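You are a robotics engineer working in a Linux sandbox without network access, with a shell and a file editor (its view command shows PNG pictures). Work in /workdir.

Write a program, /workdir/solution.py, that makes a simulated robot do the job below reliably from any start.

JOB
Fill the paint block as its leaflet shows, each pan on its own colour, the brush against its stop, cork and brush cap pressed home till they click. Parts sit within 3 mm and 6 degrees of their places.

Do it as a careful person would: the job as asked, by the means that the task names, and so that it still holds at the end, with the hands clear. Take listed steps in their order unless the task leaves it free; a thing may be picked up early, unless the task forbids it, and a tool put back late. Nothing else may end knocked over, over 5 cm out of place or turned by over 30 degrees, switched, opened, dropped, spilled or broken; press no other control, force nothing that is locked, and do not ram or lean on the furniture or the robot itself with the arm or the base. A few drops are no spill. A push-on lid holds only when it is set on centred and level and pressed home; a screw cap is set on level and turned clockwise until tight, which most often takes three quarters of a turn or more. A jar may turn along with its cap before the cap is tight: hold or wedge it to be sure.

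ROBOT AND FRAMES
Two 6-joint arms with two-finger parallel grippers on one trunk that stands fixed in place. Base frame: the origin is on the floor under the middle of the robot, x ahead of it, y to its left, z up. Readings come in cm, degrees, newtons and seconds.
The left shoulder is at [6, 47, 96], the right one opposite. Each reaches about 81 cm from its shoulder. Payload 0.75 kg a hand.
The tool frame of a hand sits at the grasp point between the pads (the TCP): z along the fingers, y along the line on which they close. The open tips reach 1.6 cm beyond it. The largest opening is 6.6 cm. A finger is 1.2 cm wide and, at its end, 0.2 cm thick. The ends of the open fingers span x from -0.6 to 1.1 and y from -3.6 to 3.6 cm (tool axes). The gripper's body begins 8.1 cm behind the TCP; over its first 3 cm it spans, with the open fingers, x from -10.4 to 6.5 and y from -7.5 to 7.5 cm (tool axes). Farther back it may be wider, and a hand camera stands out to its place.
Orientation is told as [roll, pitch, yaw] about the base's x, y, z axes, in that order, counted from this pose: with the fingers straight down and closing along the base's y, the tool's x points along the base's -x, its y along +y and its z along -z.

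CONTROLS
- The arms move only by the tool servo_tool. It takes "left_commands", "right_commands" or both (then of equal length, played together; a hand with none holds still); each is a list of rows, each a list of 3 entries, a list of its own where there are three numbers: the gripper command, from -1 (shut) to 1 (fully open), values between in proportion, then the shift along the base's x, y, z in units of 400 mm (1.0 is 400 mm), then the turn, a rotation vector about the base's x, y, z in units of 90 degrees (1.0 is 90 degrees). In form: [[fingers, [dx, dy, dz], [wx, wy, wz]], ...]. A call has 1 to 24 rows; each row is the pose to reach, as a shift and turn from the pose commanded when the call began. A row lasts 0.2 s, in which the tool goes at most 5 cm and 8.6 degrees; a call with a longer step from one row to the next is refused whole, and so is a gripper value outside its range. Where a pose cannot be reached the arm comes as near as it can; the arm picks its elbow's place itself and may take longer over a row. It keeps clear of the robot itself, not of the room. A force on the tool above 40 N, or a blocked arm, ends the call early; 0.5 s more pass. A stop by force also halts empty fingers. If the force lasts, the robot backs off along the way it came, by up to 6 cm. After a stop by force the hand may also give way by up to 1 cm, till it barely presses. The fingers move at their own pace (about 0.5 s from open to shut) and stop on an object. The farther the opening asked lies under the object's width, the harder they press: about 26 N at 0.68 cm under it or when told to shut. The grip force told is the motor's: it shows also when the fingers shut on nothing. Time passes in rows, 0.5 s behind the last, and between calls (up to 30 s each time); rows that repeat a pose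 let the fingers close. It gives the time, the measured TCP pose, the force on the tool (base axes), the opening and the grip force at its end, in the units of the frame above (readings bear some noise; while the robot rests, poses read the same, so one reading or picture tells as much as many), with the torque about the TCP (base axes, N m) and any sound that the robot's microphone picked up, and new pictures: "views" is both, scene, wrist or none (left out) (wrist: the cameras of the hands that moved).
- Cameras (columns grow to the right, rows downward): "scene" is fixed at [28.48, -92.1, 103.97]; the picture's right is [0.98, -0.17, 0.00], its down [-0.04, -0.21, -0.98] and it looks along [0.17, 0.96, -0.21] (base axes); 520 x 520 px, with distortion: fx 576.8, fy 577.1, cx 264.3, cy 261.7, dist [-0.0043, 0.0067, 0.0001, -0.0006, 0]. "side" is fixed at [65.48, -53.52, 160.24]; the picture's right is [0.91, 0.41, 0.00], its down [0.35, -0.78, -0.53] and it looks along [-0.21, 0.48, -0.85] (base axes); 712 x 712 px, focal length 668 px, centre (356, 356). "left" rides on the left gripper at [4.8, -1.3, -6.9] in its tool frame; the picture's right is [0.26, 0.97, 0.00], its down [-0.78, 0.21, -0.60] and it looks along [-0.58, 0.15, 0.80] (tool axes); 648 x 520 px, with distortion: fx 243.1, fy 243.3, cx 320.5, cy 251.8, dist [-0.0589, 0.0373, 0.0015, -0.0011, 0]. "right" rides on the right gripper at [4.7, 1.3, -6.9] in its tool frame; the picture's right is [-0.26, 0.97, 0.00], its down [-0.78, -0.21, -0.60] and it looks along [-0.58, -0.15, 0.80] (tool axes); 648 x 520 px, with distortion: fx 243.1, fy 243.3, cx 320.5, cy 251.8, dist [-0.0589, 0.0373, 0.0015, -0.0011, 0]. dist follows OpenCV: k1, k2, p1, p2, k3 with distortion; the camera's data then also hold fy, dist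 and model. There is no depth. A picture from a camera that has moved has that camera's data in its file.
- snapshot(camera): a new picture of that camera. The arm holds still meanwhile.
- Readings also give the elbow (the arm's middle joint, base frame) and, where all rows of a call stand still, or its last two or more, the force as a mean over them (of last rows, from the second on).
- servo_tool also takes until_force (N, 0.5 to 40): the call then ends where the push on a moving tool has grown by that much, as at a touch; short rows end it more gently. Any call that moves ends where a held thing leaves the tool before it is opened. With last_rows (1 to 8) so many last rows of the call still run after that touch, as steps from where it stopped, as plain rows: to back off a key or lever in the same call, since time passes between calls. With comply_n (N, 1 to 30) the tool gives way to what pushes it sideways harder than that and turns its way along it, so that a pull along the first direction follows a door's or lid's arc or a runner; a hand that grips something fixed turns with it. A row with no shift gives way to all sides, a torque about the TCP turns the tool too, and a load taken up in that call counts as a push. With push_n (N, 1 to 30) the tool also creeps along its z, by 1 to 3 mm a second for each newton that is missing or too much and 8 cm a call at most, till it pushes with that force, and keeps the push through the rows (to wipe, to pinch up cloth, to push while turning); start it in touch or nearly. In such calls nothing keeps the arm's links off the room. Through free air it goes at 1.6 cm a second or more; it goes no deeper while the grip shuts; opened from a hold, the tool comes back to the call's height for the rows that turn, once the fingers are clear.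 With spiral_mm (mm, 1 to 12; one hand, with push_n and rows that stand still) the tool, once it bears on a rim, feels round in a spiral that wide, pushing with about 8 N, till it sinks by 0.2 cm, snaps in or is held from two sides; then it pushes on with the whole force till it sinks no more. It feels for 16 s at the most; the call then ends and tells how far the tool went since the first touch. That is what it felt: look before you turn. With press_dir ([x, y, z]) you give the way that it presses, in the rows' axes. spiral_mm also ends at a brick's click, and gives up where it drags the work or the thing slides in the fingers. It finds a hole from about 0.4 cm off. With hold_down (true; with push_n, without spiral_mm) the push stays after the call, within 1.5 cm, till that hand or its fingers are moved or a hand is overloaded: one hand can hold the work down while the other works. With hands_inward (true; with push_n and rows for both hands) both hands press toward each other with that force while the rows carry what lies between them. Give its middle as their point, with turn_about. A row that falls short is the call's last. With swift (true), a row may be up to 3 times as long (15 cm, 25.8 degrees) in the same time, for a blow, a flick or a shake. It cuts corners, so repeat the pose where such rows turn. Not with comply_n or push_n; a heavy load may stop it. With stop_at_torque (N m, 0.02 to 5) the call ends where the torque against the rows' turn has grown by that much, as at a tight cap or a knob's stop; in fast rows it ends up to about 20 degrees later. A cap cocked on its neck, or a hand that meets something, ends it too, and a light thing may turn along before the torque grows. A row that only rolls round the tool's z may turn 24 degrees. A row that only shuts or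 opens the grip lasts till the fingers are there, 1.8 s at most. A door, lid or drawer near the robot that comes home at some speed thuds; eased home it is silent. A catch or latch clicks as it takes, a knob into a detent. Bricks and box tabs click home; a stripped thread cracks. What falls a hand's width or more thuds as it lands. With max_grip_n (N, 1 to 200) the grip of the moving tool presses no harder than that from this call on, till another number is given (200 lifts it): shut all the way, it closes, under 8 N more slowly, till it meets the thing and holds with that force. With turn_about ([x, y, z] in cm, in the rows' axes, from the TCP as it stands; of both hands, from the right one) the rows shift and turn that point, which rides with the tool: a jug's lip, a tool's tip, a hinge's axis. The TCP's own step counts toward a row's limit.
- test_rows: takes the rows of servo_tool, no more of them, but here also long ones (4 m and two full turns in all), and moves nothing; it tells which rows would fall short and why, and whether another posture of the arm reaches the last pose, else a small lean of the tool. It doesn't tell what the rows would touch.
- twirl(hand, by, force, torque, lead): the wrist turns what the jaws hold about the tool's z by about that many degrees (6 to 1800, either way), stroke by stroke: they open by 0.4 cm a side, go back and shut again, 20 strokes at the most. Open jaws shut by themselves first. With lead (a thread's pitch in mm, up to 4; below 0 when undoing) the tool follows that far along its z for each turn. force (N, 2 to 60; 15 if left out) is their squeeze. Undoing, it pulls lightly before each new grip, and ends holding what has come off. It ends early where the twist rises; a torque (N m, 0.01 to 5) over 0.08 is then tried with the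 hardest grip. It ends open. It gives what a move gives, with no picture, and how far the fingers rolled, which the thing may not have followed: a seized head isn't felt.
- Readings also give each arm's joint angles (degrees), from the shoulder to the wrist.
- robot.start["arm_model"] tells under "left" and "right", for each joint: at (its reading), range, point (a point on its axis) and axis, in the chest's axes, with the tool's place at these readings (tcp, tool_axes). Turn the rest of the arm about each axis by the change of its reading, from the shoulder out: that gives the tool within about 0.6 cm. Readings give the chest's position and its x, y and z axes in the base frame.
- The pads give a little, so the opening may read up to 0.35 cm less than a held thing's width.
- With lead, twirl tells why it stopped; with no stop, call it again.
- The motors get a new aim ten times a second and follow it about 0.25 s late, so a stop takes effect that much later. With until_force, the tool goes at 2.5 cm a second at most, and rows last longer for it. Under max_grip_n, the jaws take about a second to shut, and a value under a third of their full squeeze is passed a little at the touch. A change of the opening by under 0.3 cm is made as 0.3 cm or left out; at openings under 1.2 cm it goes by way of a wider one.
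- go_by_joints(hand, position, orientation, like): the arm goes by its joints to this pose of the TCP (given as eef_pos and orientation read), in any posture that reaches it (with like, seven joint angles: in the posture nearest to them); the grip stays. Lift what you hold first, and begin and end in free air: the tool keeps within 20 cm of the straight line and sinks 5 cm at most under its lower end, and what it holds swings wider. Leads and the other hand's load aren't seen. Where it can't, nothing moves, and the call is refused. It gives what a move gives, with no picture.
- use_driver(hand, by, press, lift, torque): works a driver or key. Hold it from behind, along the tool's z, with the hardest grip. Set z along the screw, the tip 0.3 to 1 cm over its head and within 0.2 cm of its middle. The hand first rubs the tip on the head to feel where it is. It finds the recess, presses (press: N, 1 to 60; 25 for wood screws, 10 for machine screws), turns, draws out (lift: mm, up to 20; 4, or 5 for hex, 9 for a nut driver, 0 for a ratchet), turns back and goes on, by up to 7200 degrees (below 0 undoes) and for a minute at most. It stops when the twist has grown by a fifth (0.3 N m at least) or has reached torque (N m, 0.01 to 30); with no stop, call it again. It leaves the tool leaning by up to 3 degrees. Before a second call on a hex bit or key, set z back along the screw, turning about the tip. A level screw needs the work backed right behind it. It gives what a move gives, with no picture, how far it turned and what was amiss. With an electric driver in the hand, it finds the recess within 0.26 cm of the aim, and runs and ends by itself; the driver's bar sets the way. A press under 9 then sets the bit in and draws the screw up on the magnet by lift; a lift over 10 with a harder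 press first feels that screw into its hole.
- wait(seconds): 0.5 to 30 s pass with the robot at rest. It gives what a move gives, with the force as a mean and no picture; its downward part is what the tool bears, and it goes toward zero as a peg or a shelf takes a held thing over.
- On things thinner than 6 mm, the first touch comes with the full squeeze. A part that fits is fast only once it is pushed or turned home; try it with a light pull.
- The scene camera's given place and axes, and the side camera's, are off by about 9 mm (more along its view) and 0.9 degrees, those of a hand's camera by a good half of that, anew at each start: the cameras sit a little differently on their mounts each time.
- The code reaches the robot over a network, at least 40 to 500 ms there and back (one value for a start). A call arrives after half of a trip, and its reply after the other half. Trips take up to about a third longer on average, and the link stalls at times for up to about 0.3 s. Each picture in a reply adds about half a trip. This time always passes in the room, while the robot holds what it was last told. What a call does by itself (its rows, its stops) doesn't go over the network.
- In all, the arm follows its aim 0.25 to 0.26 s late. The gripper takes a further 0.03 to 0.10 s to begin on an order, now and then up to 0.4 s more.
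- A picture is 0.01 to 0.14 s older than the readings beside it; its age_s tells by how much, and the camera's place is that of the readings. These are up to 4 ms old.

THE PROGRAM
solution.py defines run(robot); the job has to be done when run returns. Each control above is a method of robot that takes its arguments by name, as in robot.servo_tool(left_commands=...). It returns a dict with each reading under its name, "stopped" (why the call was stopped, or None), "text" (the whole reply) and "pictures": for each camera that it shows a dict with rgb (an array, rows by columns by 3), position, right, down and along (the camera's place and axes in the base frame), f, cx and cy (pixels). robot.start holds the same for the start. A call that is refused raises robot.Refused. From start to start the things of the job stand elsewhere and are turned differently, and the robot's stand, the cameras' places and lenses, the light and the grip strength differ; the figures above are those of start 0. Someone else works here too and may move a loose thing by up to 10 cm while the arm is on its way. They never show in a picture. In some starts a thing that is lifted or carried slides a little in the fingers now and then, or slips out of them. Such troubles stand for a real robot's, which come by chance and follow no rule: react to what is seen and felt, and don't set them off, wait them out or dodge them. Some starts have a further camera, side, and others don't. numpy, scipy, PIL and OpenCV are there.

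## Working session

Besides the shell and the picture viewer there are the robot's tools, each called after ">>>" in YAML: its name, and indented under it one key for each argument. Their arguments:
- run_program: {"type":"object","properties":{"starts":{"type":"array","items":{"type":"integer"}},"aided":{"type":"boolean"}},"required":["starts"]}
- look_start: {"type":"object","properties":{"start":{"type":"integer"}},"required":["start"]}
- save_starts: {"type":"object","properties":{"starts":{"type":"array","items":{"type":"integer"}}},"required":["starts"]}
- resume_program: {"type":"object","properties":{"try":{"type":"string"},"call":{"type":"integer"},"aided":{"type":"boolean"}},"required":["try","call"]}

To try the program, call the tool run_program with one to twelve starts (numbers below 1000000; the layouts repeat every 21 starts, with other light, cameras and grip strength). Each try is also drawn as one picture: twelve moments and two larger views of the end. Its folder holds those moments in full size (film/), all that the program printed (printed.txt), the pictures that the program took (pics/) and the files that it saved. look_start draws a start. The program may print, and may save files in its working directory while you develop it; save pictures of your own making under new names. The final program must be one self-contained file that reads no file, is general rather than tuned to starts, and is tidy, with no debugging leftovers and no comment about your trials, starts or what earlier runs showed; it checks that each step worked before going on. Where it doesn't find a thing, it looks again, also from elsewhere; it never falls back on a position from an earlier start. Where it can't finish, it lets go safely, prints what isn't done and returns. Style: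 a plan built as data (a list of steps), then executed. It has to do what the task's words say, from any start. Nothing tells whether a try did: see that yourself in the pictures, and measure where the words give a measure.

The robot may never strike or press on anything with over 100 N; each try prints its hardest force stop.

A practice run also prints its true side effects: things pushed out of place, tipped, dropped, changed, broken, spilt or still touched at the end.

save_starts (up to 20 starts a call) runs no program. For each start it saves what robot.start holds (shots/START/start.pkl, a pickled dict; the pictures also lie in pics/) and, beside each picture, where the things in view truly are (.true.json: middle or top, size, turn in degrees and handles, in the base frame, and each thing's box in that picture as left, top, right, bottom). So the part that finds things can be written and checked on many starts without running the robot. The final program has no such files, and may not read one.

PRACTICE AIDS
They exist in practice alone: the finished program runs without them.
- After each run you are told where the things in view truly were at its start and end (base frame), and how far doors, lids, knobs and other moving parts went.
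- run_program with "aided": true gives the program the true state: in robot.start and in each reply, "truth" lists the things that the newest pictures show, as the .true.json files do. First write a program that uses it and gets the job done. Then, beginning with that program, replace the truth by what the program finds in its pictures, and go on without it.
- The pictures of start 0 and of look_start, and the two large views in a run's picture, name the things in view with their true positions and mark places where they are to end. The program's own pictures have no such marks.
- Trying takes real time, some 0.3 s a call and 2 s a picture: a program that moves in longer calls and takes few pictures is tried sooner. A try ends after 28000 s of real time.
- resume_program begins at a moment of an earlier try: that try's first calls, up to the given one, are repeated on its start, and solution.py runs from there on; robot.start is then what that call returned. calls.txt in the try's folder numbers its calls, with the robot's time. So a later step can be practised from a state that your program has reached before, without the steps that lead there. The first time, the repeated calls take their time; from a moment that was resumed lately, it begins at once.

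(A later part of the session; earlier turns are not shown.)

```bash
cd /workdir && wc -l src/*.py && cat src/fb_fallen.py
```

```text
    96 src/a_geometry.py
    47 src/b_kit.py
   312 src/c_vision.py
   253 src/d_arm.py
    87 src/e_sight.py
   242 src/f_finding.py
    66 src/fb_fallen.py
    97 src/g_bench.py
   311 src/h_scene.py
   322 src/i_hands.py
   142 src/j_block.py
   272 src/k_job.py
    43 src/l_run.py
  2290 total
# ---------------------------------------------------------------- finding round parts that have fallen over

def resting(name, point, yaw, tipped):
    """A round part's pose with its middle over a point of the floor that it touches, its top tipped toward `yaw`."""
    radius, height = SIZES[name]
    rise = radius * abs(np.sin(tipped)) + height / 2 * abs(np.cos(tipped))
    return flat(*(point + rise * UP), yaw) @ frame(turn(LEFT * tipped)) @ frame(origin=-UP * height / 2)


def skin(name):
    """Points all over a round part, their normals, and which of them have its second colour."""
    radius, height = SIZES[name]
    half = [(0.3, 0, -90), (0.7, 0, -90), (1, 0, 0), (1, 0.18, 0), (1, 0.37, 0)]
    plug = 0.82 if name == "cork" else 1.0
    profile = [(plug * r, z, slope) for r, z, slope in half] + [(r, 1 - z, -slope) for r, z, slope in half]
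    r, z, slope = np.repeat(profile, 18, axis=0).T[..., None]
    out, slope = np.tile(ring(18), (len(profile), 1)), np.radians(slope)
    second = (z < 0.5) | (r + z == 2) if name in PAINT else slope > 0
    return r * radius * out + z * height * UP, np.cos(slope) * out + np.sin(slope) * UP, second[:, 0]


def outer_colours(name):
    return [name] + ["white"] * (name in PAINT)


def likeness(view, name):
    """How much each pixel looks like each of a part's colours. The shiny pot is told by tint; its inside is dark."""
    if name == "pot":
        teal = np.clip((hue(view.smooth) - hue(view.cloth)) @ (-0.6, 1.0) / 0.06 - 0.7, 0, 1)
        dark = np.clip((0.62 - view.smooth.sum(-1) / view.cloth.sum()) / 0.25, 0, 1)
        return np.dstack([teal * (1 - dark), teal * dark])
    return np.dstack([np.exp(-colour_gap(view.smooth, colour, view.cloth, 0.55) ** 2 / 4) * (1 - view.bare)
                      for colour in outer_colours(name)])


def shape_merits(view, like, name, poses):
    """For each pose of a round part, how well its colours show on it and within its outline, but not around it."""
    def mean(values, pixels, weights=1.0):
        return np.average(values, 1, weights * (view.clear(pixels) + 0.1))

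    (points, normals, second), poses, rays = skin(name), inv(view.pose) @ poses, ring(32)[:, :2]
    points, normals = [each @ poses[:, :3, :3].transpose(0, 2, 1) for each in (points, normals)]
    points += poses[:, None, :3, 3]
    pixels = view.project(points)
    centre = pixels.mean(1, keepdims=True)
    support = ((pixels - centre) @ rays.T).max(1, keepdims=True)
    reach = (support / np.maximum(rays @ rays.T, 1e-3)).min(-1, keepdims=True) * rays
    within, around = [mean(np.atleast_3d(sample(like, loop)).sum(-1).clip(0, 1), loop)
                      for loop in (centre + 0.87 * reach, centre + 1.15 * reach)]
    shown, frontal = np.atleast_3d(sample(like, pixels)), np.maximum(-(normals * unit(points)).sum(-1), 0)
    return (mean(np.where(second, shown[..., -1], shown[..., 0]), pixels, frontal ** 2) + within) / 2 - around


def fit_resting(views, name, point):
    """The merit and the pose of a round part that stands, lies or is upside down near this point of a floor."""
    ways = [(0, 0), (0, np.pi)] + [(yaw, np.pi / 2) for yaw in np.radians(range(0, 360, 10))]
    poses = np.array([resting(name, point, *way) for way in ways])
    likes = [(view, likeness(view, name)) for view in views if shows(view, name, poses[0])]
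    if not likes:
        return 0.0, poses[0]
    for step in (1.3, 0.7, 0.4, 0.2, 0.1):
        tried = np.array([swept(pose, np.eye(3)[:, :2], [step] * 2, [step] * 2) for pose in poses])
        merits = np.mean([shape_merits(*each, name, tried.reshape(-1, 4, 4)) for each in likes], axis=0)
        merits = merits.reshape(len(poses), -1)
        poses = tried[range(len(poses)), merits.argmax(1)]
    return merits.max(), poses[merits.max(1).argmax()]
```

```bash
cd /workdir && cat src/h_scene.py
```

```text
# ---------------------------------------------------------------- keeping track of the table

BLOCK_BODY = box_corners((*-BLOCK_HALF, -BLOCK_HEIGHT), (*BLOCK_HALF, 0))
BLOCK_TOP = np.array(list(product(np.arange(-8.5, 9), np.arange(-6.5, 7), [0])))

# Where each hand looks over the table from (x, y, lean in degrees), and where it waits.
LOOKOUTS = {"left": [(39, 28, 10), (50, 28, 30), (49, 6, 30), (39, 6, 10)],
            "right": [(39, -36, 10), (50, -36, 30), (49, -10, 30), (39, -10, 10)]}
PARKING = {"left": (30, 36, 92), "right": (30, -36, 92)}
DROOP = {"pot": 2.2, "cap": 1.5}                        # room under the parts that can hang far out of the fingers


class Scene:
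    """What is known of the table, and the arms' ways of looking at it and moving over it."""

    def __init__(self, robot):
        self.arms = self.left, self.right = [Arm(robot, side) for side in LOOKOUTS]
        self.survey = self.bench = None
        self.station = None                             # the place that the block has been drawn to
        self.mouth_known = False                        # whether the cap's pose has its ends the right way round
        self.loose = {}                                 # poses of the parts that lie about
        self.lost = {}                                  # last poses of the parts that are not where they were
        self.seated = set()                             # names of the parts that are home
        self.stuck = set()                              # names of the parts that could not be set aside

    @property
    def block(self):
        return self.survey.block

    def home(self, name):
        return self.block @ HOMES[name]

    def bodies(self, names=SIZES):
        poses = dict({name: self.home(name) for name in self.seated}, **self.loose)
        return [carry(pose, body_points(name)) for name, pose in poses.items() if name in names]

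    def relief(self, *without):
        """The heights of all things over the table, leaving out the named ones."""
        if self.bench is None:
            return np.full(MAP.shape[:2], 2 * CLUTTER, np.float32)
        bodies, clutter = self.bodies(set(SIZES) - set(without)), self.bench.clutter
        if "block" not in without:
            bodies += [carry(self.block, body) for body in [BLOCK_BODY] + FITTINGS]
        hemmed_in = set(without) & set(self.loose) & (self.stuck | {"brush"})
        if hemmed_in:
            clutter = clutter & (grown(relief_of(self.bodies(hemmed_in)), 4.0) == 0)
        return np.maximum(np.maximum(self.bench.leaflet, clutter * np.float32(CLUTTER)), relief_of(bodies))

    def on_block(self, point, margin=0.0):
        return (abs(carry(inv(self.block), point)[:2]) < BLOCK_HALF + margin).all()

    # ------------------------------------------------------------ moving

    def park(self, arm):
        if not arm.parked:
            point = np.array(PARKING[arm.side], float)
            self.travel(arm, tool_at(point, arm.bearing(point), 0.15), alone=False)
            arm.parked = True

    def travel(self, arm, goal, alone=True, look=False):
        """Up, across and down to a pose, as low as the things on the way allow. The other arm leaves first."""
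        if alone:
            self.park(self.right if arm is self.left else self.left)
        relief, start = grown(self.relief(), 0.8), arm.pose
        if norm(gap(start, goal)[:2]) > 5:
            relief = np.maximum(relief, CLUTTER)
        points = hand_points(arm.reading("grip_width") if arm.part else max(arm.width, arm.reading("grip_width")))
        if arm.part:
            body, down = carry(arm.held, body_points(arm.part)), -goal[2, :3] * DROOP.get(arm.part, 0)
            points = np.vstack([points, body, body + down])
        final = arm.chain.posture(goal)
        for level in np.arange(min(start[2, 3], goal[2, 3]), TABLE + 26, 0.75):
            ends = [arm.within_reach(shifted(pose, UP * (level - pose[2, 3]))) if level > pose[2, 3] else pose
                    for pose in (start, goal)]
            first, last = arm.joints_for(ends[0], arm.joints), arm.joints_for(ends[1], final)
            first = arm.joints if ends[0] is start else first
            if first is None or last is None:
                continue
            across = np.linspace(first, last, 2 + int(abs(last - first).max() / np.radians(1.2)))
            if headroom(relief, np.array([arm.pose_at(joints) for joints in across]), points).min() > 0.7:
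                up = [] if ends[0] is start else arm.line(ends[0], 1.2) + [first]
                down = [] if ends[1] is goal else [last] + arm.line(goal, 1.2, last)
                steps = np.ceil((abs(last - first) / np.radians([3.5, 4, 6, 7, 7, 7])).max())
                ease = np.linspace(0, 1, int(steps) + 3)[1:, None]
                across = list(first + (last - first) * (ease + 3 * ease ** 2 - 2 * ease ** 3) / 2)
                return arm.follow(up + across + down, rest=2 if look else 1, look=look)
        raise Trouble(f"the {arm.side} arm has no free way there")

    def view_from(self, arm, point, distance, lean=15, swerve=0):
        """Goes to where the hand's camera sees a point from about this far and this side, and takes a picture."""
        ways = list(product(range(0, 55, 5), range(-45, 46, 15), distance + np.arange(0, 17, 4)))
        tools = np.array([tool_at(point, arm.bearing(point) + np.radians(side), np.radians(pitch))
                          @ frame(origin=(-1, 0, -back)) for pitch, side, back in ways])
        costs = abs(np.array(ways) - (lean, swerve, distance)) @ (1, 0.5, 10)
        best = cheapest(arm, tools, costs, grown(self.relief(), 1.0) + 1, OPEN)[1]
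        if best is None:
            raise Trouble(f"the {arm.side} hand can't get a look there")
        self.travel(arm, tools[best], look=True)
        return hand_view(arm)

    def nearest_arm(self, point):
        return min(self.arms, key=lambda arm: norm(point - arm.chain.shoulder))

    # ------------------------------------------------------------ looking

    def overview(self, arm, shift=(0, 0, 0)):
        """Pictures of the arm's half of the table."""
        views = []
        arm.width = arm.width if arm.part else OPEN
        for x, y, lean in LOOKOUTS[arm.side]:
            tools = (tool_at(np.add((x, y, TABLE + 14.5), shift), 0, pitch) for pitch in np.radians(range(lean, 60, 2)))
            self.travel(arm, next(tool for tool in tools if arm.spare(tool) > 0), look=True)
            if arm.mount is arm.drawn_mount:
                mount, share = find_mount(arm, View(arm.reply["pictures"][arm.side]))
                arm.mount = mount if share > 0.7 else arm.mount
            views.append(hand_view(arm))
        arm.cloth = commonest_colour(views)
        return views

    def look_over(self):
        """Finds the block, learns the arms' errors from it, finds the parts and maps the table."""
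        if self.loose or self.lost or self.seated:
            return
        for arm in self.arms:
            arm.errors = np.zeros_like(arm.errors)
        views = self.overview(self.left) + self.overview(self.right)
        found = search_block(views)
        if found is None:
            views += self.overview(self.right, (-4, 8, 2)) + self.overview(self.left, (-4, -8, 2))
            found = search_block(views)
        if found is None:
            raise Trouble("the block is not in sight")
        self.survey = Survey(self.arms, place_of(found[0].pose @ found[1].pose))
        self.survey.update(*found)
        for view in views:
            if view is not found[0]:
                self.learn_from(view)
        self.map_table(views)
        for arm in (self.right, self.left):
            for distance, lean, swerve in ((15, 10, 0), (11, 30, 30), (10, 10, -30), (12, 30, -15)):
                views.append(self.view_from(arm, self.block[:3, 3], distance, lean, swerve))
                if not self.learn_from(views[-1]):
                    raise Trouble("the block has moved")
        self.map_table(views)
        self.loose = find_parts(views, PARTS, lambda name, point: not self.on_block(point))
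        self.lost = {name: None for name in PARTS if name not in self.loose}
        self.map_table(views)

    def look_again(self):
        """Finds the parts on the table and maps it anew."""
        if self.loose and not any(arm.part for arm in self.arms):
            views = self.overview(self.left) + self.overview(self.right)
            for name in [name for name, pose in self.loose.items() if not self.on_block(pose[:3, 3])]:
                self.lose(name)
            self.recognise(views)
            self.map_table(views)

    def learn_from(self, view):
        """Corrects the arm's errors by the block in a picture. Tells whether the block shows there."""
        settle(view)
        fit = fit_block(view, self.block, slack=2.0)
        if fit.share < 0.85:
            place = np.r_[spot_block(view)[:2], self.survey.place[2]]
            if norm(place - self.survey.place) < 8:
                fit = fit_block(view, block_at(place), slack=2.0)
        if fit.share > 0.85 and fit.sought > 160 and not self.survey.update(view, fit):
            raise Trouble("the block has moved")
        return fit.loose_share > 0.8

    def map_table(self, views):
        for view in views:
            settle(view)
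            read_colours(view)
        self.bench = Bench(views, [carry(self.block, BLOCK_BODY)] + self.bodies(set(PARTS) - {"brush"}))

    def hiding(self, view):
        """A mask of the parts that may hide some of the block."""
        arm, bodies = view.arm, self.bodies({"pot", "cork", *RODS} & self.seated)
        bodies += [carry(pose, body_points(name, 0.4)) for name, pose in self.loose.items() if self.on_block(pose[:3, 3])]
        if arm.part:
            bodies.append(carry(view.tool @ arm.held, body_points(arm.part, 0.3)))
        return view.cover([carry(inv(view.pose), body) for body in bodies])

    def track_block(self, view, slack=1.0):
        """Follows the block in a picture. Gives its pose as seen from there, or None if it doesn't show."""
        fit = fit_block(view, self.block, self.seated, self.hiding(view), slack)
        if fit.sought < 45 * slack ** 2 or fit.loose_share < 0.7 or tilt(view.pose @ fit.pose) > 0.12:
            return None
        if not (self.survey.update(view, fit, 0.3 * slack ** 2) or self.survey.update(view, fit, 3.0)):
            return None
        expected, spread = inv(view.pose) @ self.block, np.diag([0.25] * 3 + [0.012] * 3) ** 2
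        return view.pose @ nudged(expected, spread @ inv(spread + 4 * fit.covariance) @ gap(expected, fit.pose))

    def find_block(self, arm):
        """Looks for the block around where it was, then all over the table."""
        def pictures():
            for distance, swerve in ((15, 0), (19, 30), (19, -30)):
                yield [self.view_from(arm, self.block[:3, 3], distance, 20, swerve)]
            for each in self.arms:
                yield self.overview(each)

        for views in pictures():
            if self.track_block(views[0], slack=2.0) is not None:
                return
            found = search_block(views, self.seated)
            if found:
                self.survey.place = place_of(found[0].pose @ found[1].pose)
                self.survey.loosen(3.0)
                if self.survey.update(*found):
                    return
        raise Trouble("the block is not in sight")

    def look(self, arm):
        """Takes in the picture of the arm's last reply: where the block is, and whether any part has gone."""
        view = hand_view(arm)
        view.block = self.track_block(view)
        read_colours(view)
        pixels = view.pixels(carry(self.block, BLOCK_TOP))
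        if view.block is None and sample(view.bare, pixels)[view.clear(pixels)].sum() > 12:
            raise Trouble("the block has moved")
        for name, pose in list(self.loose.items()):
            if shows(view, name, pose) and not self.on_block(pose[:3, 3], 3.0):
                image = view.cover([carry(inv(view.pose) @ pose, body_points(name, 0.3))], 0) > view.hidden
                if view.bare[image].mean() > 0.9:
                    self.lose(name)
        return view

    def lose(self, name):
        self.lost[name] = self.loose.pop(name)

    def unseat(self, name):
        self.seated.remove(name)
        self.loose[name] = self.home(name)

    def taken(self, name, point):
        """Whether what lies at this point must be something else than a lost part."""
        last, others = self.lost[name], [*self.loose.values(), *map(self.home, self.seated)]
        foreign = last is not None and norm(point[:2] - last[:2, 3]) > 13 and self.bench.clutter[cells(point)]
        return foreign or self.bench.leaflet[cells(point)] > 2 or any(norm(point[:2] - pose[:2, 3]) < 2 for pose in others)

    def find_on_block(self, views, name):
        """The pose of a lost part that has come to lie on the block, or None."""
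        def free(pose):
            return self.on_block(pose[:3, 3], 1.0) and all(norm(gap(pose, self.home(other))[:3]) > 1.2 for other in self.seated)

        last = [] if self.lost[name] is None else [self.lost[name]]
        heights = TABLE + np.array([2.25] if name in RODS else [1.1, 2.2])
        fits = [fit_seated(view, name, pose) for view in views
                for pose in last + [pose for height in heights for pose in spot_part(view, name, height)] if free(pose)]
        best = max((fit for fit in fits if free(fit.world) and fit.shown > 0.8), key=lambda fit: fit.merit, default=None)
        return best.world if best and best.merit > 0.45 and best.share > 0.7 else None

    def recognise(self, views):
        """Looks for the lost parts in these pictures."""
        for view in views:
            read_colours(view)
        found = find_parts(views, list(self.lost), lambda name, point: not (self.on_block(point) or self.taken(name, point)))
        for name in list(self.lost):
            pose = found[name] if name in found else self.find_on_block(views, name)
            if pose is not None:
                self.loose[name] = pose
                self.mouth_known &= name != "cap"
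                del self.lost[name]

    def floor_under(self, point):
        return np.r_[point[:2], TABLE + BLOCK_HEIGHT * self.on_block(point)]

    def find_fallen(self, views, name):
        """The pose of a lost round part that has fallen over, as two closer pictures show it; else None."""
        points = [self.floor_under(pose[:3, 3]) for view in views for colour in outer_colours(name)
                  for pose in spot_part(view, name, TABLE, colour)]
        fits = [fit_resting(views, name, point) for k, point in enumerate(points)
                if all(norm(point - other) > 1.5 for other in points[:k])]
        fits = [(merit, middle(name, pose)) for merit, pose in fits if merit > 0.5]
        points = [point for _, point in sorted(fits, key=lambda fit: -fit[0]) if not self.taken(name, point)]
        if not points:
            return None
        arm, close = self.nearest_arm(points[0]), []
        arm.width = OPEN
        for swerve in (-45, 45):
            self.view_from(arm, points[0], 8, 25, swerve)
            close.append(self.look(arm))
        self.recognise(close)
        merit, pose = fit_resting(close, name, self.floor_under(points[0]))
        return pose if name in self.lost and merit > 0.55 and tilt(pose) > 1 else None

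    def search(self):
        """Looks for lost parts around where they were, then all over the table.

        Gives the name and the pose of one that has fallen over, or None when all are found.
        """
        def pictures():
            for pose in [pose for pose in self.lost.values() if pose is not None]:
                arm = self.nearest_arm(pose[:3, 3])
                arm.width = OPEN
                yield [self.view_from(arm, pose[:3, 3] + along(arm.bearing(pose[:3, 3])) * ahead, 15, lean)
                       for ahead, lean in ((2, 25), (-4, 5))]
            for shift in ((0, 0, 0), (-5, 7, -3)):
                for arm in sorted(self.arms, key=lambda arm: arm.parked):
                    yield self.overview(arm, shift)

        for views in pictures() if self.lost else ():
            self.recognise(views)
            for name in [name for name in self.lost if name not in RODS]:
                pose = self.find_fallen(views, name) if name in self.lost else None
                if pose is not None:
                    return name, pose
            if not self.lost:
                return None
        if self.lost:
            raise Trouble(f"not in sight: {', '.join(self.lost)}")
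```

```bash
cd /workdir && cat src/i_hands.py
```

```text
# ---------------------------------------------------------------- picking up and putting down

GRIP_HEIGHTS = dict({name: 0.95 for name in PAINT}, dish=1.0, pot=1.1, cork=1.35)   # of the tips over a part's foot
# Where along a rod it is held, the hand's bearing, and its best lean in degrees.
ROD_GRIPS = {"brush": (-0.6, np.pi, 15), CAPPED: (-0.6, np.pi, 15), "cap": (1.45, 0.0, 0)}
STEEPEST = 33                                           # the tool's greatest lean at a well, degrees
LANDINGS = {0: 0, 12: 4, 25: 12, 90: 70}                # the cost of letting go of a fallen part at each tilt
TIPPING_ROOM = 2.3                                      # the reach that it takes to tip a part into its well


def diameter(name):
    return 2 * SIZES[name][0]


def spans(arm, name):
    """Whether the shut fingers stand as far apart as they do on this part."""
    return abs(arm.reading("grip_width") + 0.13 - diameter(name)) < 0.35


def open_for(name):
    return min(diameter(name) + 1.6, OPEN)


def holds_for(name, steepest):
    """Ways to hold a part, the best first: a cost and the tool's pose in the part's frame."""
    if name in RODS:
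        x, bearing, best = ROD_GRIPS[name]
        return [(abs(lean - best), tool_at((x, 0, -0.38), bearing, np.radians(lean)))
                for lean in sorted(range(-15, steepest, 5), key=lambda lean: abs(lean - best))]
    return [(lean, tool_at(GRIP_HEIGHTS[name] * UP, 0, np.radians(lean))) for lean in range(9, steepest + 1, 3)]


def middle(name, pose):
    return carry(pose, UP * (0 if name in RODS else SIZES[name][1] / 2))


def squared(name, pose, yaw):
    """The level pose with this yaw and the same middle."""
    return flat(*(middle(name, pose) - middle(name, np.eye(4))), yaw)


def slipped(name, held):
    """Poses in the tool's frame to which a held part may have slid or swung, each with how unlikely it is."""
    depth = 0 if name in RODS else SIZES[name][1] - carry(inv(held), TIP)[2]
    for swung in range(-60, 61, 10) if name in RODS else (-20, 0, 20):
        pivot = frame(turn(LEFT * np.radians(swung)), TIP) @ frame(origin=-TIP)
        for ahead in (-0.7, 0, 0.7):
            for down in np.arange(0, max(depth, 0) + 0.3, 0.6):
                slid = shifted(held, ahead * AHEAD - down * held[:3, 2])
                yield 0.002 * abs(swung) + 0.05 * abs(ahead) + 0.02 * down, pivot @ slid


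def slant(tools):
    """A cost for each of the tool's poses that grows with its lean, and with one finger's standing lower."""
    leans = np.degrees(np.arccos(np.clip(-tools[:, 2, 2], -1, 1)))
    return np.where(leans < 54, leans ** 2 / 200 + 150 * tools[:, 2, 1] ** 2, np.inf)


def way_to(arm, name, pose, hold, relief, reserve=0.0):
    """Of the poses that come to the same for a part, the one that suits the arm best with this hold, and its cost."""
    if name in RODS:
        angles = np.arange(-15, 16, 5)
        poses = [squared(name, pose, heading(pose[:3, 0])) @ frame(turn(AHEAD * a)) for a in np.radians(angles)]
    else:
        angles = np.arange(-90, 91, 10)
        poses = [squared(name, pose, arm.bearing(pose[:3, 3]) + a) for a in np.radians(angles)]
    costs = abs(angles) * (2.0 if name in RODS else 0.15)
    cost, best = cheapest(arm, np.array(poses) @ hold, costs, relief, open_for(name), reserve)
    return cost, None if best is None else poses[best]


class Hands(Scene):
    """Takes parts up, carries them and sets them down."""

    def takers(self, name):
        return [self.right] if name in RODS else self.arms

    def berth(self, name):
        """A part's home, the relief that the hand has to clear there, and the reach that it needs to spare."""
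        if name in RODS:
            return self.home(name), self.relief("block", *RODS), 0.0
        return self.home(name), self.relief(name, *["pot"] * (name == "cork")), TIPPING_ROOM

    def grasps(self, arm, name, berth, steepest, reserve):
        """The best grasp that also serves at the berth: cost, arm, the part's pose and the hold on it."""
        relief, best = self.relief(name), (np.inf, arm, None, None)
        for cost, hold in holds_for(name, steepest):
            if cost < best[0]:
                there = way_to(arm, name, berth[0], hold, *berth[1:])[0]
                if there < np.inf:
                    here, pose = way_to(arm, name, self.loose[name], hold, relief, reserve)
                    best = min(best, (cost + there + here, arm, pose, hold), key=lambda grasp: grasp[0])
        return best

    def fetch(self, name):
        """Takes a part in a hold that can also put it home; one that lies badly for that is first set aside."""
        if any(arm.part for arm in self.arms):
            raise Trouble("a hand is not free")
        for _ in range(10):
            self.find_lost()
            if name == "cap" and not self.mouth_known:
                self.find_mouth()
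                continue
            berth = self.berth(name)
            cost, arm, pose, hold = min((self.grasps(arm, name, berth, STEEPEST, 0.2) for arm in self.takers(name)),
                                        key=lambda grasp: grasp[0] + 3 * grasp[1].parked)
            if cost == np.inf:
                self.set_aside(name, self.block)
            elif self.pick(arm, name, pose, hold):
                return arm
        raise Trouble(f"the {name} can't be taken in a way that serves")

    def find_lost(self):
        """Finds the lost parts, and stands up those that have fallen over."""
        for _ in range(6):
            fallen = self.search()
            if fallen is None:
                return
            self.turn_up(*fallen)
        raise Trouble("a fallen part doesn't come upright")

    def turnings(self, arm, name, pose):
        """Ways to take a fallen part across its middle and set it down better: cost, arm, hold and both poses."""
        relief, opening = self.relief(), open_for(name)
        starts = np.array([pose @ flat(0, 0, 0, spin) for spin in np.radians(range(0, 360, 15))])
        spots = [spot[:3, 3] for _, spot in self.free_spots(arm, name, arm.chain.shoulder, self.block)]
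        ways = list(product(spots, range(0, 360, 30), LANDINGS, (1, -1)))
        ends = np.array([resting(name, spot, arm.bearing(spot) + np.radians(side), sign * np.radians(tipped))
                         for spot, side, tipped, sign in ways])
        # If it has to lie on its side once more, its top had best point toward the arm.
        costs = np.array([LANDINGS[tipped] + 25 * (tipped == 90) * sign * np.cos(np.radians(side))
                          for _, side, tipped, sign in ways])
        for lean in np.radians(range(-180, 180, 5)) if ways else ():
            hold = tool_at(UP * (1.5 if name == "cork" else SIZES[name][1] / 2), 0, lean) @ flat(0, 0, 0.3)
            here, start = cheapest(arm, starts @ hold, slant(starts @ hold), relief, opening)
            if here < np.inf:
                there, end = cheapest(arm, ends @ hold, costs + slant(ends @ hold), relief, opening, 0.5)
                if there < np.inf:
                    yield here + there, arm, hold, starts[start], ends[end]

    def turn_up(self, name, pose):
        """Brings a fallen part upright, or as much nearer to that as one hold allows."""
        self.lost[name] = pose
        options = [option for arm in self.arms for option in self.turnings(arm, name, pose)]
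        if not options:
            self.bench.clutter &= norm(MAP - self.floor_under(middle(name, pose)), axis=-1) > 5
            raise Trouble(f"the fallen {name} is out of reach")
        _, arm, hold, start, end = min(options, key=lambda option: option[0])
        arm.width = open_for(name)
        self.travel(arm, shifted(start @ hold, UP * (SIZES[name][0] + 2.5)))
        arm.descend(start @ hold, SIZES[name][0])
        arm.grip(0)
        if not spans(arm, name):
            raise Trouble(f"the fallen {name} is not between the fingers")
        hold = inv(start) @ arm.pose
        arm.lift(6)
        self.travel(arm, shifted(end @ hold, UP * 6))
        arm.move(shifted(end @ hold, UP * 1.0), 0.8)
        arm.move(shifted(end @ hold, UP * -0.15), 0.3, free=False)
        self.lost[name] = end
        arm.grip(open_for(name))
        arm.lift(SIZES[name][1] + 1)

    def find_mouth(self):
        """Looks at an end of the cap from the front; the mouth is the dark one."""
        arm, pose = self.right, self.loose["cap"]
        ways = [(end, side, lean) for end in (0, 180) for side in (-30, -15, 0, 15, 30) for lean in (25, 35)]
        tools = np.array([tool_at(pose[:3, 3], heading(pose[:3, 0]) + np.radians(end + side), np.radians(lean))
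                          @ frame(origin=(1.0, 0, -4.5)) for end, side, lean in ways])
        best = cheapest(arm, tools, abs(np.array(ways) - (0, 0, 35)) @ (0, 1, 1), self.relief() + 1, OPEN)[1]
        if best is None:
            return self.set_aside("cap", self.block)
        arm.width = OPEN
        self.travel(arm, tools[best], look=True)
        view = self.look(arm)
        self.sight(view, "cap")
        now = self.loose.get("cap")
        if now is not None and norm(gap(pose, now)[:3]) < 1.5 and abs(now[:3, 0] @ pose[:3, 0]) > 0.95:
            if (view.pose[:3, 3] - now[:3, 3]) @ now[:3, 0] > 0:
                now = now @ flat(0, 0, 0, np.pi)
            self.loose["cap"] = now if shows_mouth(view, now) else now @ flat(0, 0, 0, np.pi)
            self.mouth_known = True

    def free_spots(self, arm, name, near, block, keep_out=np.False_):
        """Poses on the cloth, with costs, for a part on its way to a block that will stand at `block`."""
        radius = SIZES[name][1] / 2 + 0.3 if name in RODS else SIZES[name][0]
        room = room_in(self.bench.cloth & (self.relief(name) == 0) & ~keep_out) - radius
        home = (block @ HOMES[name])[:3, 3]
        onward = np.min([np.maximum(each.lean_for(MAP) - 12, 0) + 3 * max(each.lean_for(home) - 18, 0)
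                         for each in self.takers(name)], axis=0)
        costs = (onward + 0.5 * arm.lean_for(MAP) + 12 * np.maximum(2.6 - room, 0)
                 + 0.3 * norm(MAP - near, axis=-1) + np.where(room < 1.3, np.inf, 0))
        for _ in range(6):
            if costs.min() < np.inf:
                point = MAP[np.unravel_index(costs.argmin(), costs.shape)] + UP * (0.65 if name in RODS else 0)
                yield costs.min(), flat(*point, arm.bearing(point) + (np.pi if name in BRUSHES else 0))
                costs[norm(MAP - point, axis=-1) < 4] = np.inf

    def set_aside(self, name, block, keep_out=np.False_):
        """Moves a part to a free spot that is easy to reach."""
        options, point = [], self.loose[name][:3, 3]
        for arm in self.arms:
            for cost, spot in self.free_spots(arm, name, point, block, keep_out) if arm.lean_for(point) < 58 else ():
                grasp = self.grasps(arm, name, (spot, self.relief(name), 0.5), 54, -0.8)
                if grasp[0] < np.inf:
                    options.append((cost + grasp[0], *grasp[1:], spot))
                    break
        if not options:
            self.stuck.add(name)
            raise Trouble(f"the {name} is out of reach")
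        _, arm, pose, hold, spot = min(options, key=lambda option: option[0])
        if self.pick(arm, name, pose, hold):
            self.put_down(arm, [spot])

    def sight(self, view, name):
        """Fits a loose part anew in a close picture; one that is not there counts as lost."""
        if name in self.loose:
            pose = self.loose[name]
            fit = fit_seated(view, name, pose) if self.on_block(pose[:3, 3]) else fit_lying(view, name, pose, 1.2)
            self.loose[name] = fit.world
            if fit.merit < 0.3:
                self.loose[name] = pose
                self.lose(name)
        if self.lost:
            self.recognise([view])

    def pick(self, arm, name, pose, hold):
        """Takes a part that lies at about this pose. Tells False if a last look shows that it lies elsewhere."""
        height = 1.8 if name in RODS else SIZES[name][1]
        arm.width = open_for(name)
        self.travel(arm, shifted(pose @ hold, UP * (height + 1.5)), look=True)
        before = self.loose[name]
        self.sight(self.look(arm), name)
        if self.lost:
            return False
        now = self.loose[name]
        shift = middle(name, now) - middle(name, before)
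        yaw = wrap(heading(now[:3, 0]) - heading(before[:3, 0])) if name in RODS else 0.0
        if norm(shift) > 1.2 or abs(yaw) > 0.2:
            return False
        pose = nudged(pose, np.r_[shift, 0, 0, yaw])
        arm.descend(pose @ hold, height - 0.6)
        self.clasp(arm, name, pose)
        return True

    def clasp(self, arm, name, pose):
        """Shuts the fingers on a part that lies between them."""
        arm.grip(0)
        if not spans(arm, name):
            raise Trouble(f"the {name} is not between the fingers")
        arm.part, arm.held = name, inv(arm.pose) @ pose
        arm.held[1, 3] = 0
        arm.hold = inv(arm.held)
        del self.loose[name]

    def release(self, arm, play):
        """Opens the fingers by so much."""
        name, arm.part = arm.part, None
        self.loose[name] = arm.pose @ arm.held
        arm.grip(diameter(name) + play)

    def feel(self, view):
        """Fits the held part anew, since it may slide or swing in the fingers. Tells whether it still sits well."""
        arm, name = view.arm, view.arm.part
        if not spans(arm, name):
            raise Trouble(f"the {name} has slipped")
        turns, axes = np.array([1.5, 8, 1.5]), view.tool[:3, :3]
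        if name in RODS:
            turns, axes = np.array([0.01, 0.7 if name == "cap" else 2, 1.5]), None
        for slips, freedom in (([(0, arm.held)], turns), (slipped(name, arm.held), turns * (4, 2, 1))):
            fits = [(fit_part(view, name, view.tool @ held, [0.4, 0.06, 0.16], freedom, [0.4, 0, 0.4], axes), doubt)
                    for doubt, held in slips]
            fit, doubt = max(fits, key=lambda pair: pair[0].share - pair[1])
            if fit.share - doubt > (0.72 if name == "cap" else 0.5 if name in RODS else 0.58):
                arm.held = inv(view.tool) @ fit.world
                slip = gap(inv(arm.hold), arm.held)
                return norm(slip[:3]) < 0.9 and norm(slip[3:]) < np.radians(9)
        return False

    def let_go(self, arm):
        """Opens the fingers, lifts them and takes a picture of the part."""
        name = arm.part
        if name in RODS:
            press({arm: np.zeros(3)})
        self.release(arm, 0.9 if name in BRUSHES else 1.3)
        arm.lift(3.5 if name in RODS else SIZES[name][1] + 1, look=True)

    def put_down(self, arm, spots):
        """Sets the held part down on the first of these spots that the hand can get to. A rod may hang aslant."""
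        def hold():
            return arm.hold if name in RODS else inv(arm.held)

        name, relief = arm.part, self.relief()
        poses = (way_to(arm, name, spot, hold(), relief, -0.4)[1] for spot in spots)
        pose = next((pose for pose in poses if pose is not None), None)
        if pose is None:
            raise Trouble(f"there is no room to put the {name} down")
        self.travel(arm, shifted(pose @ hold(), UP * (1.2 + DROOP.get(name, 0))), look=True)
        felt = self.feel(self.look(arm))
        lowest = carry(pose @ hold() @ arm.held, body_points(name))[:, 2].min()
        goal = arm.within_reach(shifted(pose @ hold(), UP * (TABLE - 0.1 - lowest)))
        arm.move(goal, 0.3, free=False)
        if felt and gap(goal, arm.pose)[2] > 0.75:
            self.bench.cloth &= norm(MAP - pose[:3, 3], axis=-1) > 5
            raise Trouble(f"something lies where the {name} was to be put down")
        self.let_go(arm)
        self.sight(self.look(arm), name)

    def recover(self):
        """After a trouble: frees and lifts the hands, makes sure of the block, and sets down what is still held."""
        busy = [arm for arm in self.arms if not arm.parked]
        for arm in busy:
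            if arm.part and not spans(arm, arm.part):
                self.lost[arm.part], arm.part = arm.pose @ arm.held, None
            if not arm.part and arm.width == 0 and arm.reading("grip_width") > 0.5:
                arm.grip(arm.reading("grip_width") + 1.3)
            arm.lift(2.5)
        if self.loose or self.lost or self.seated:
            arm = max(self.arms, key=lambda arm: (arm.part is not None, arm in busy, arm is self.right))
            self.find_block(arm)
            if arm.part:
                self.put_down(arm, (spot for _, spot in self.free_spots(arm, arm.part, arm.pose[:3, 3], self.block)))
```

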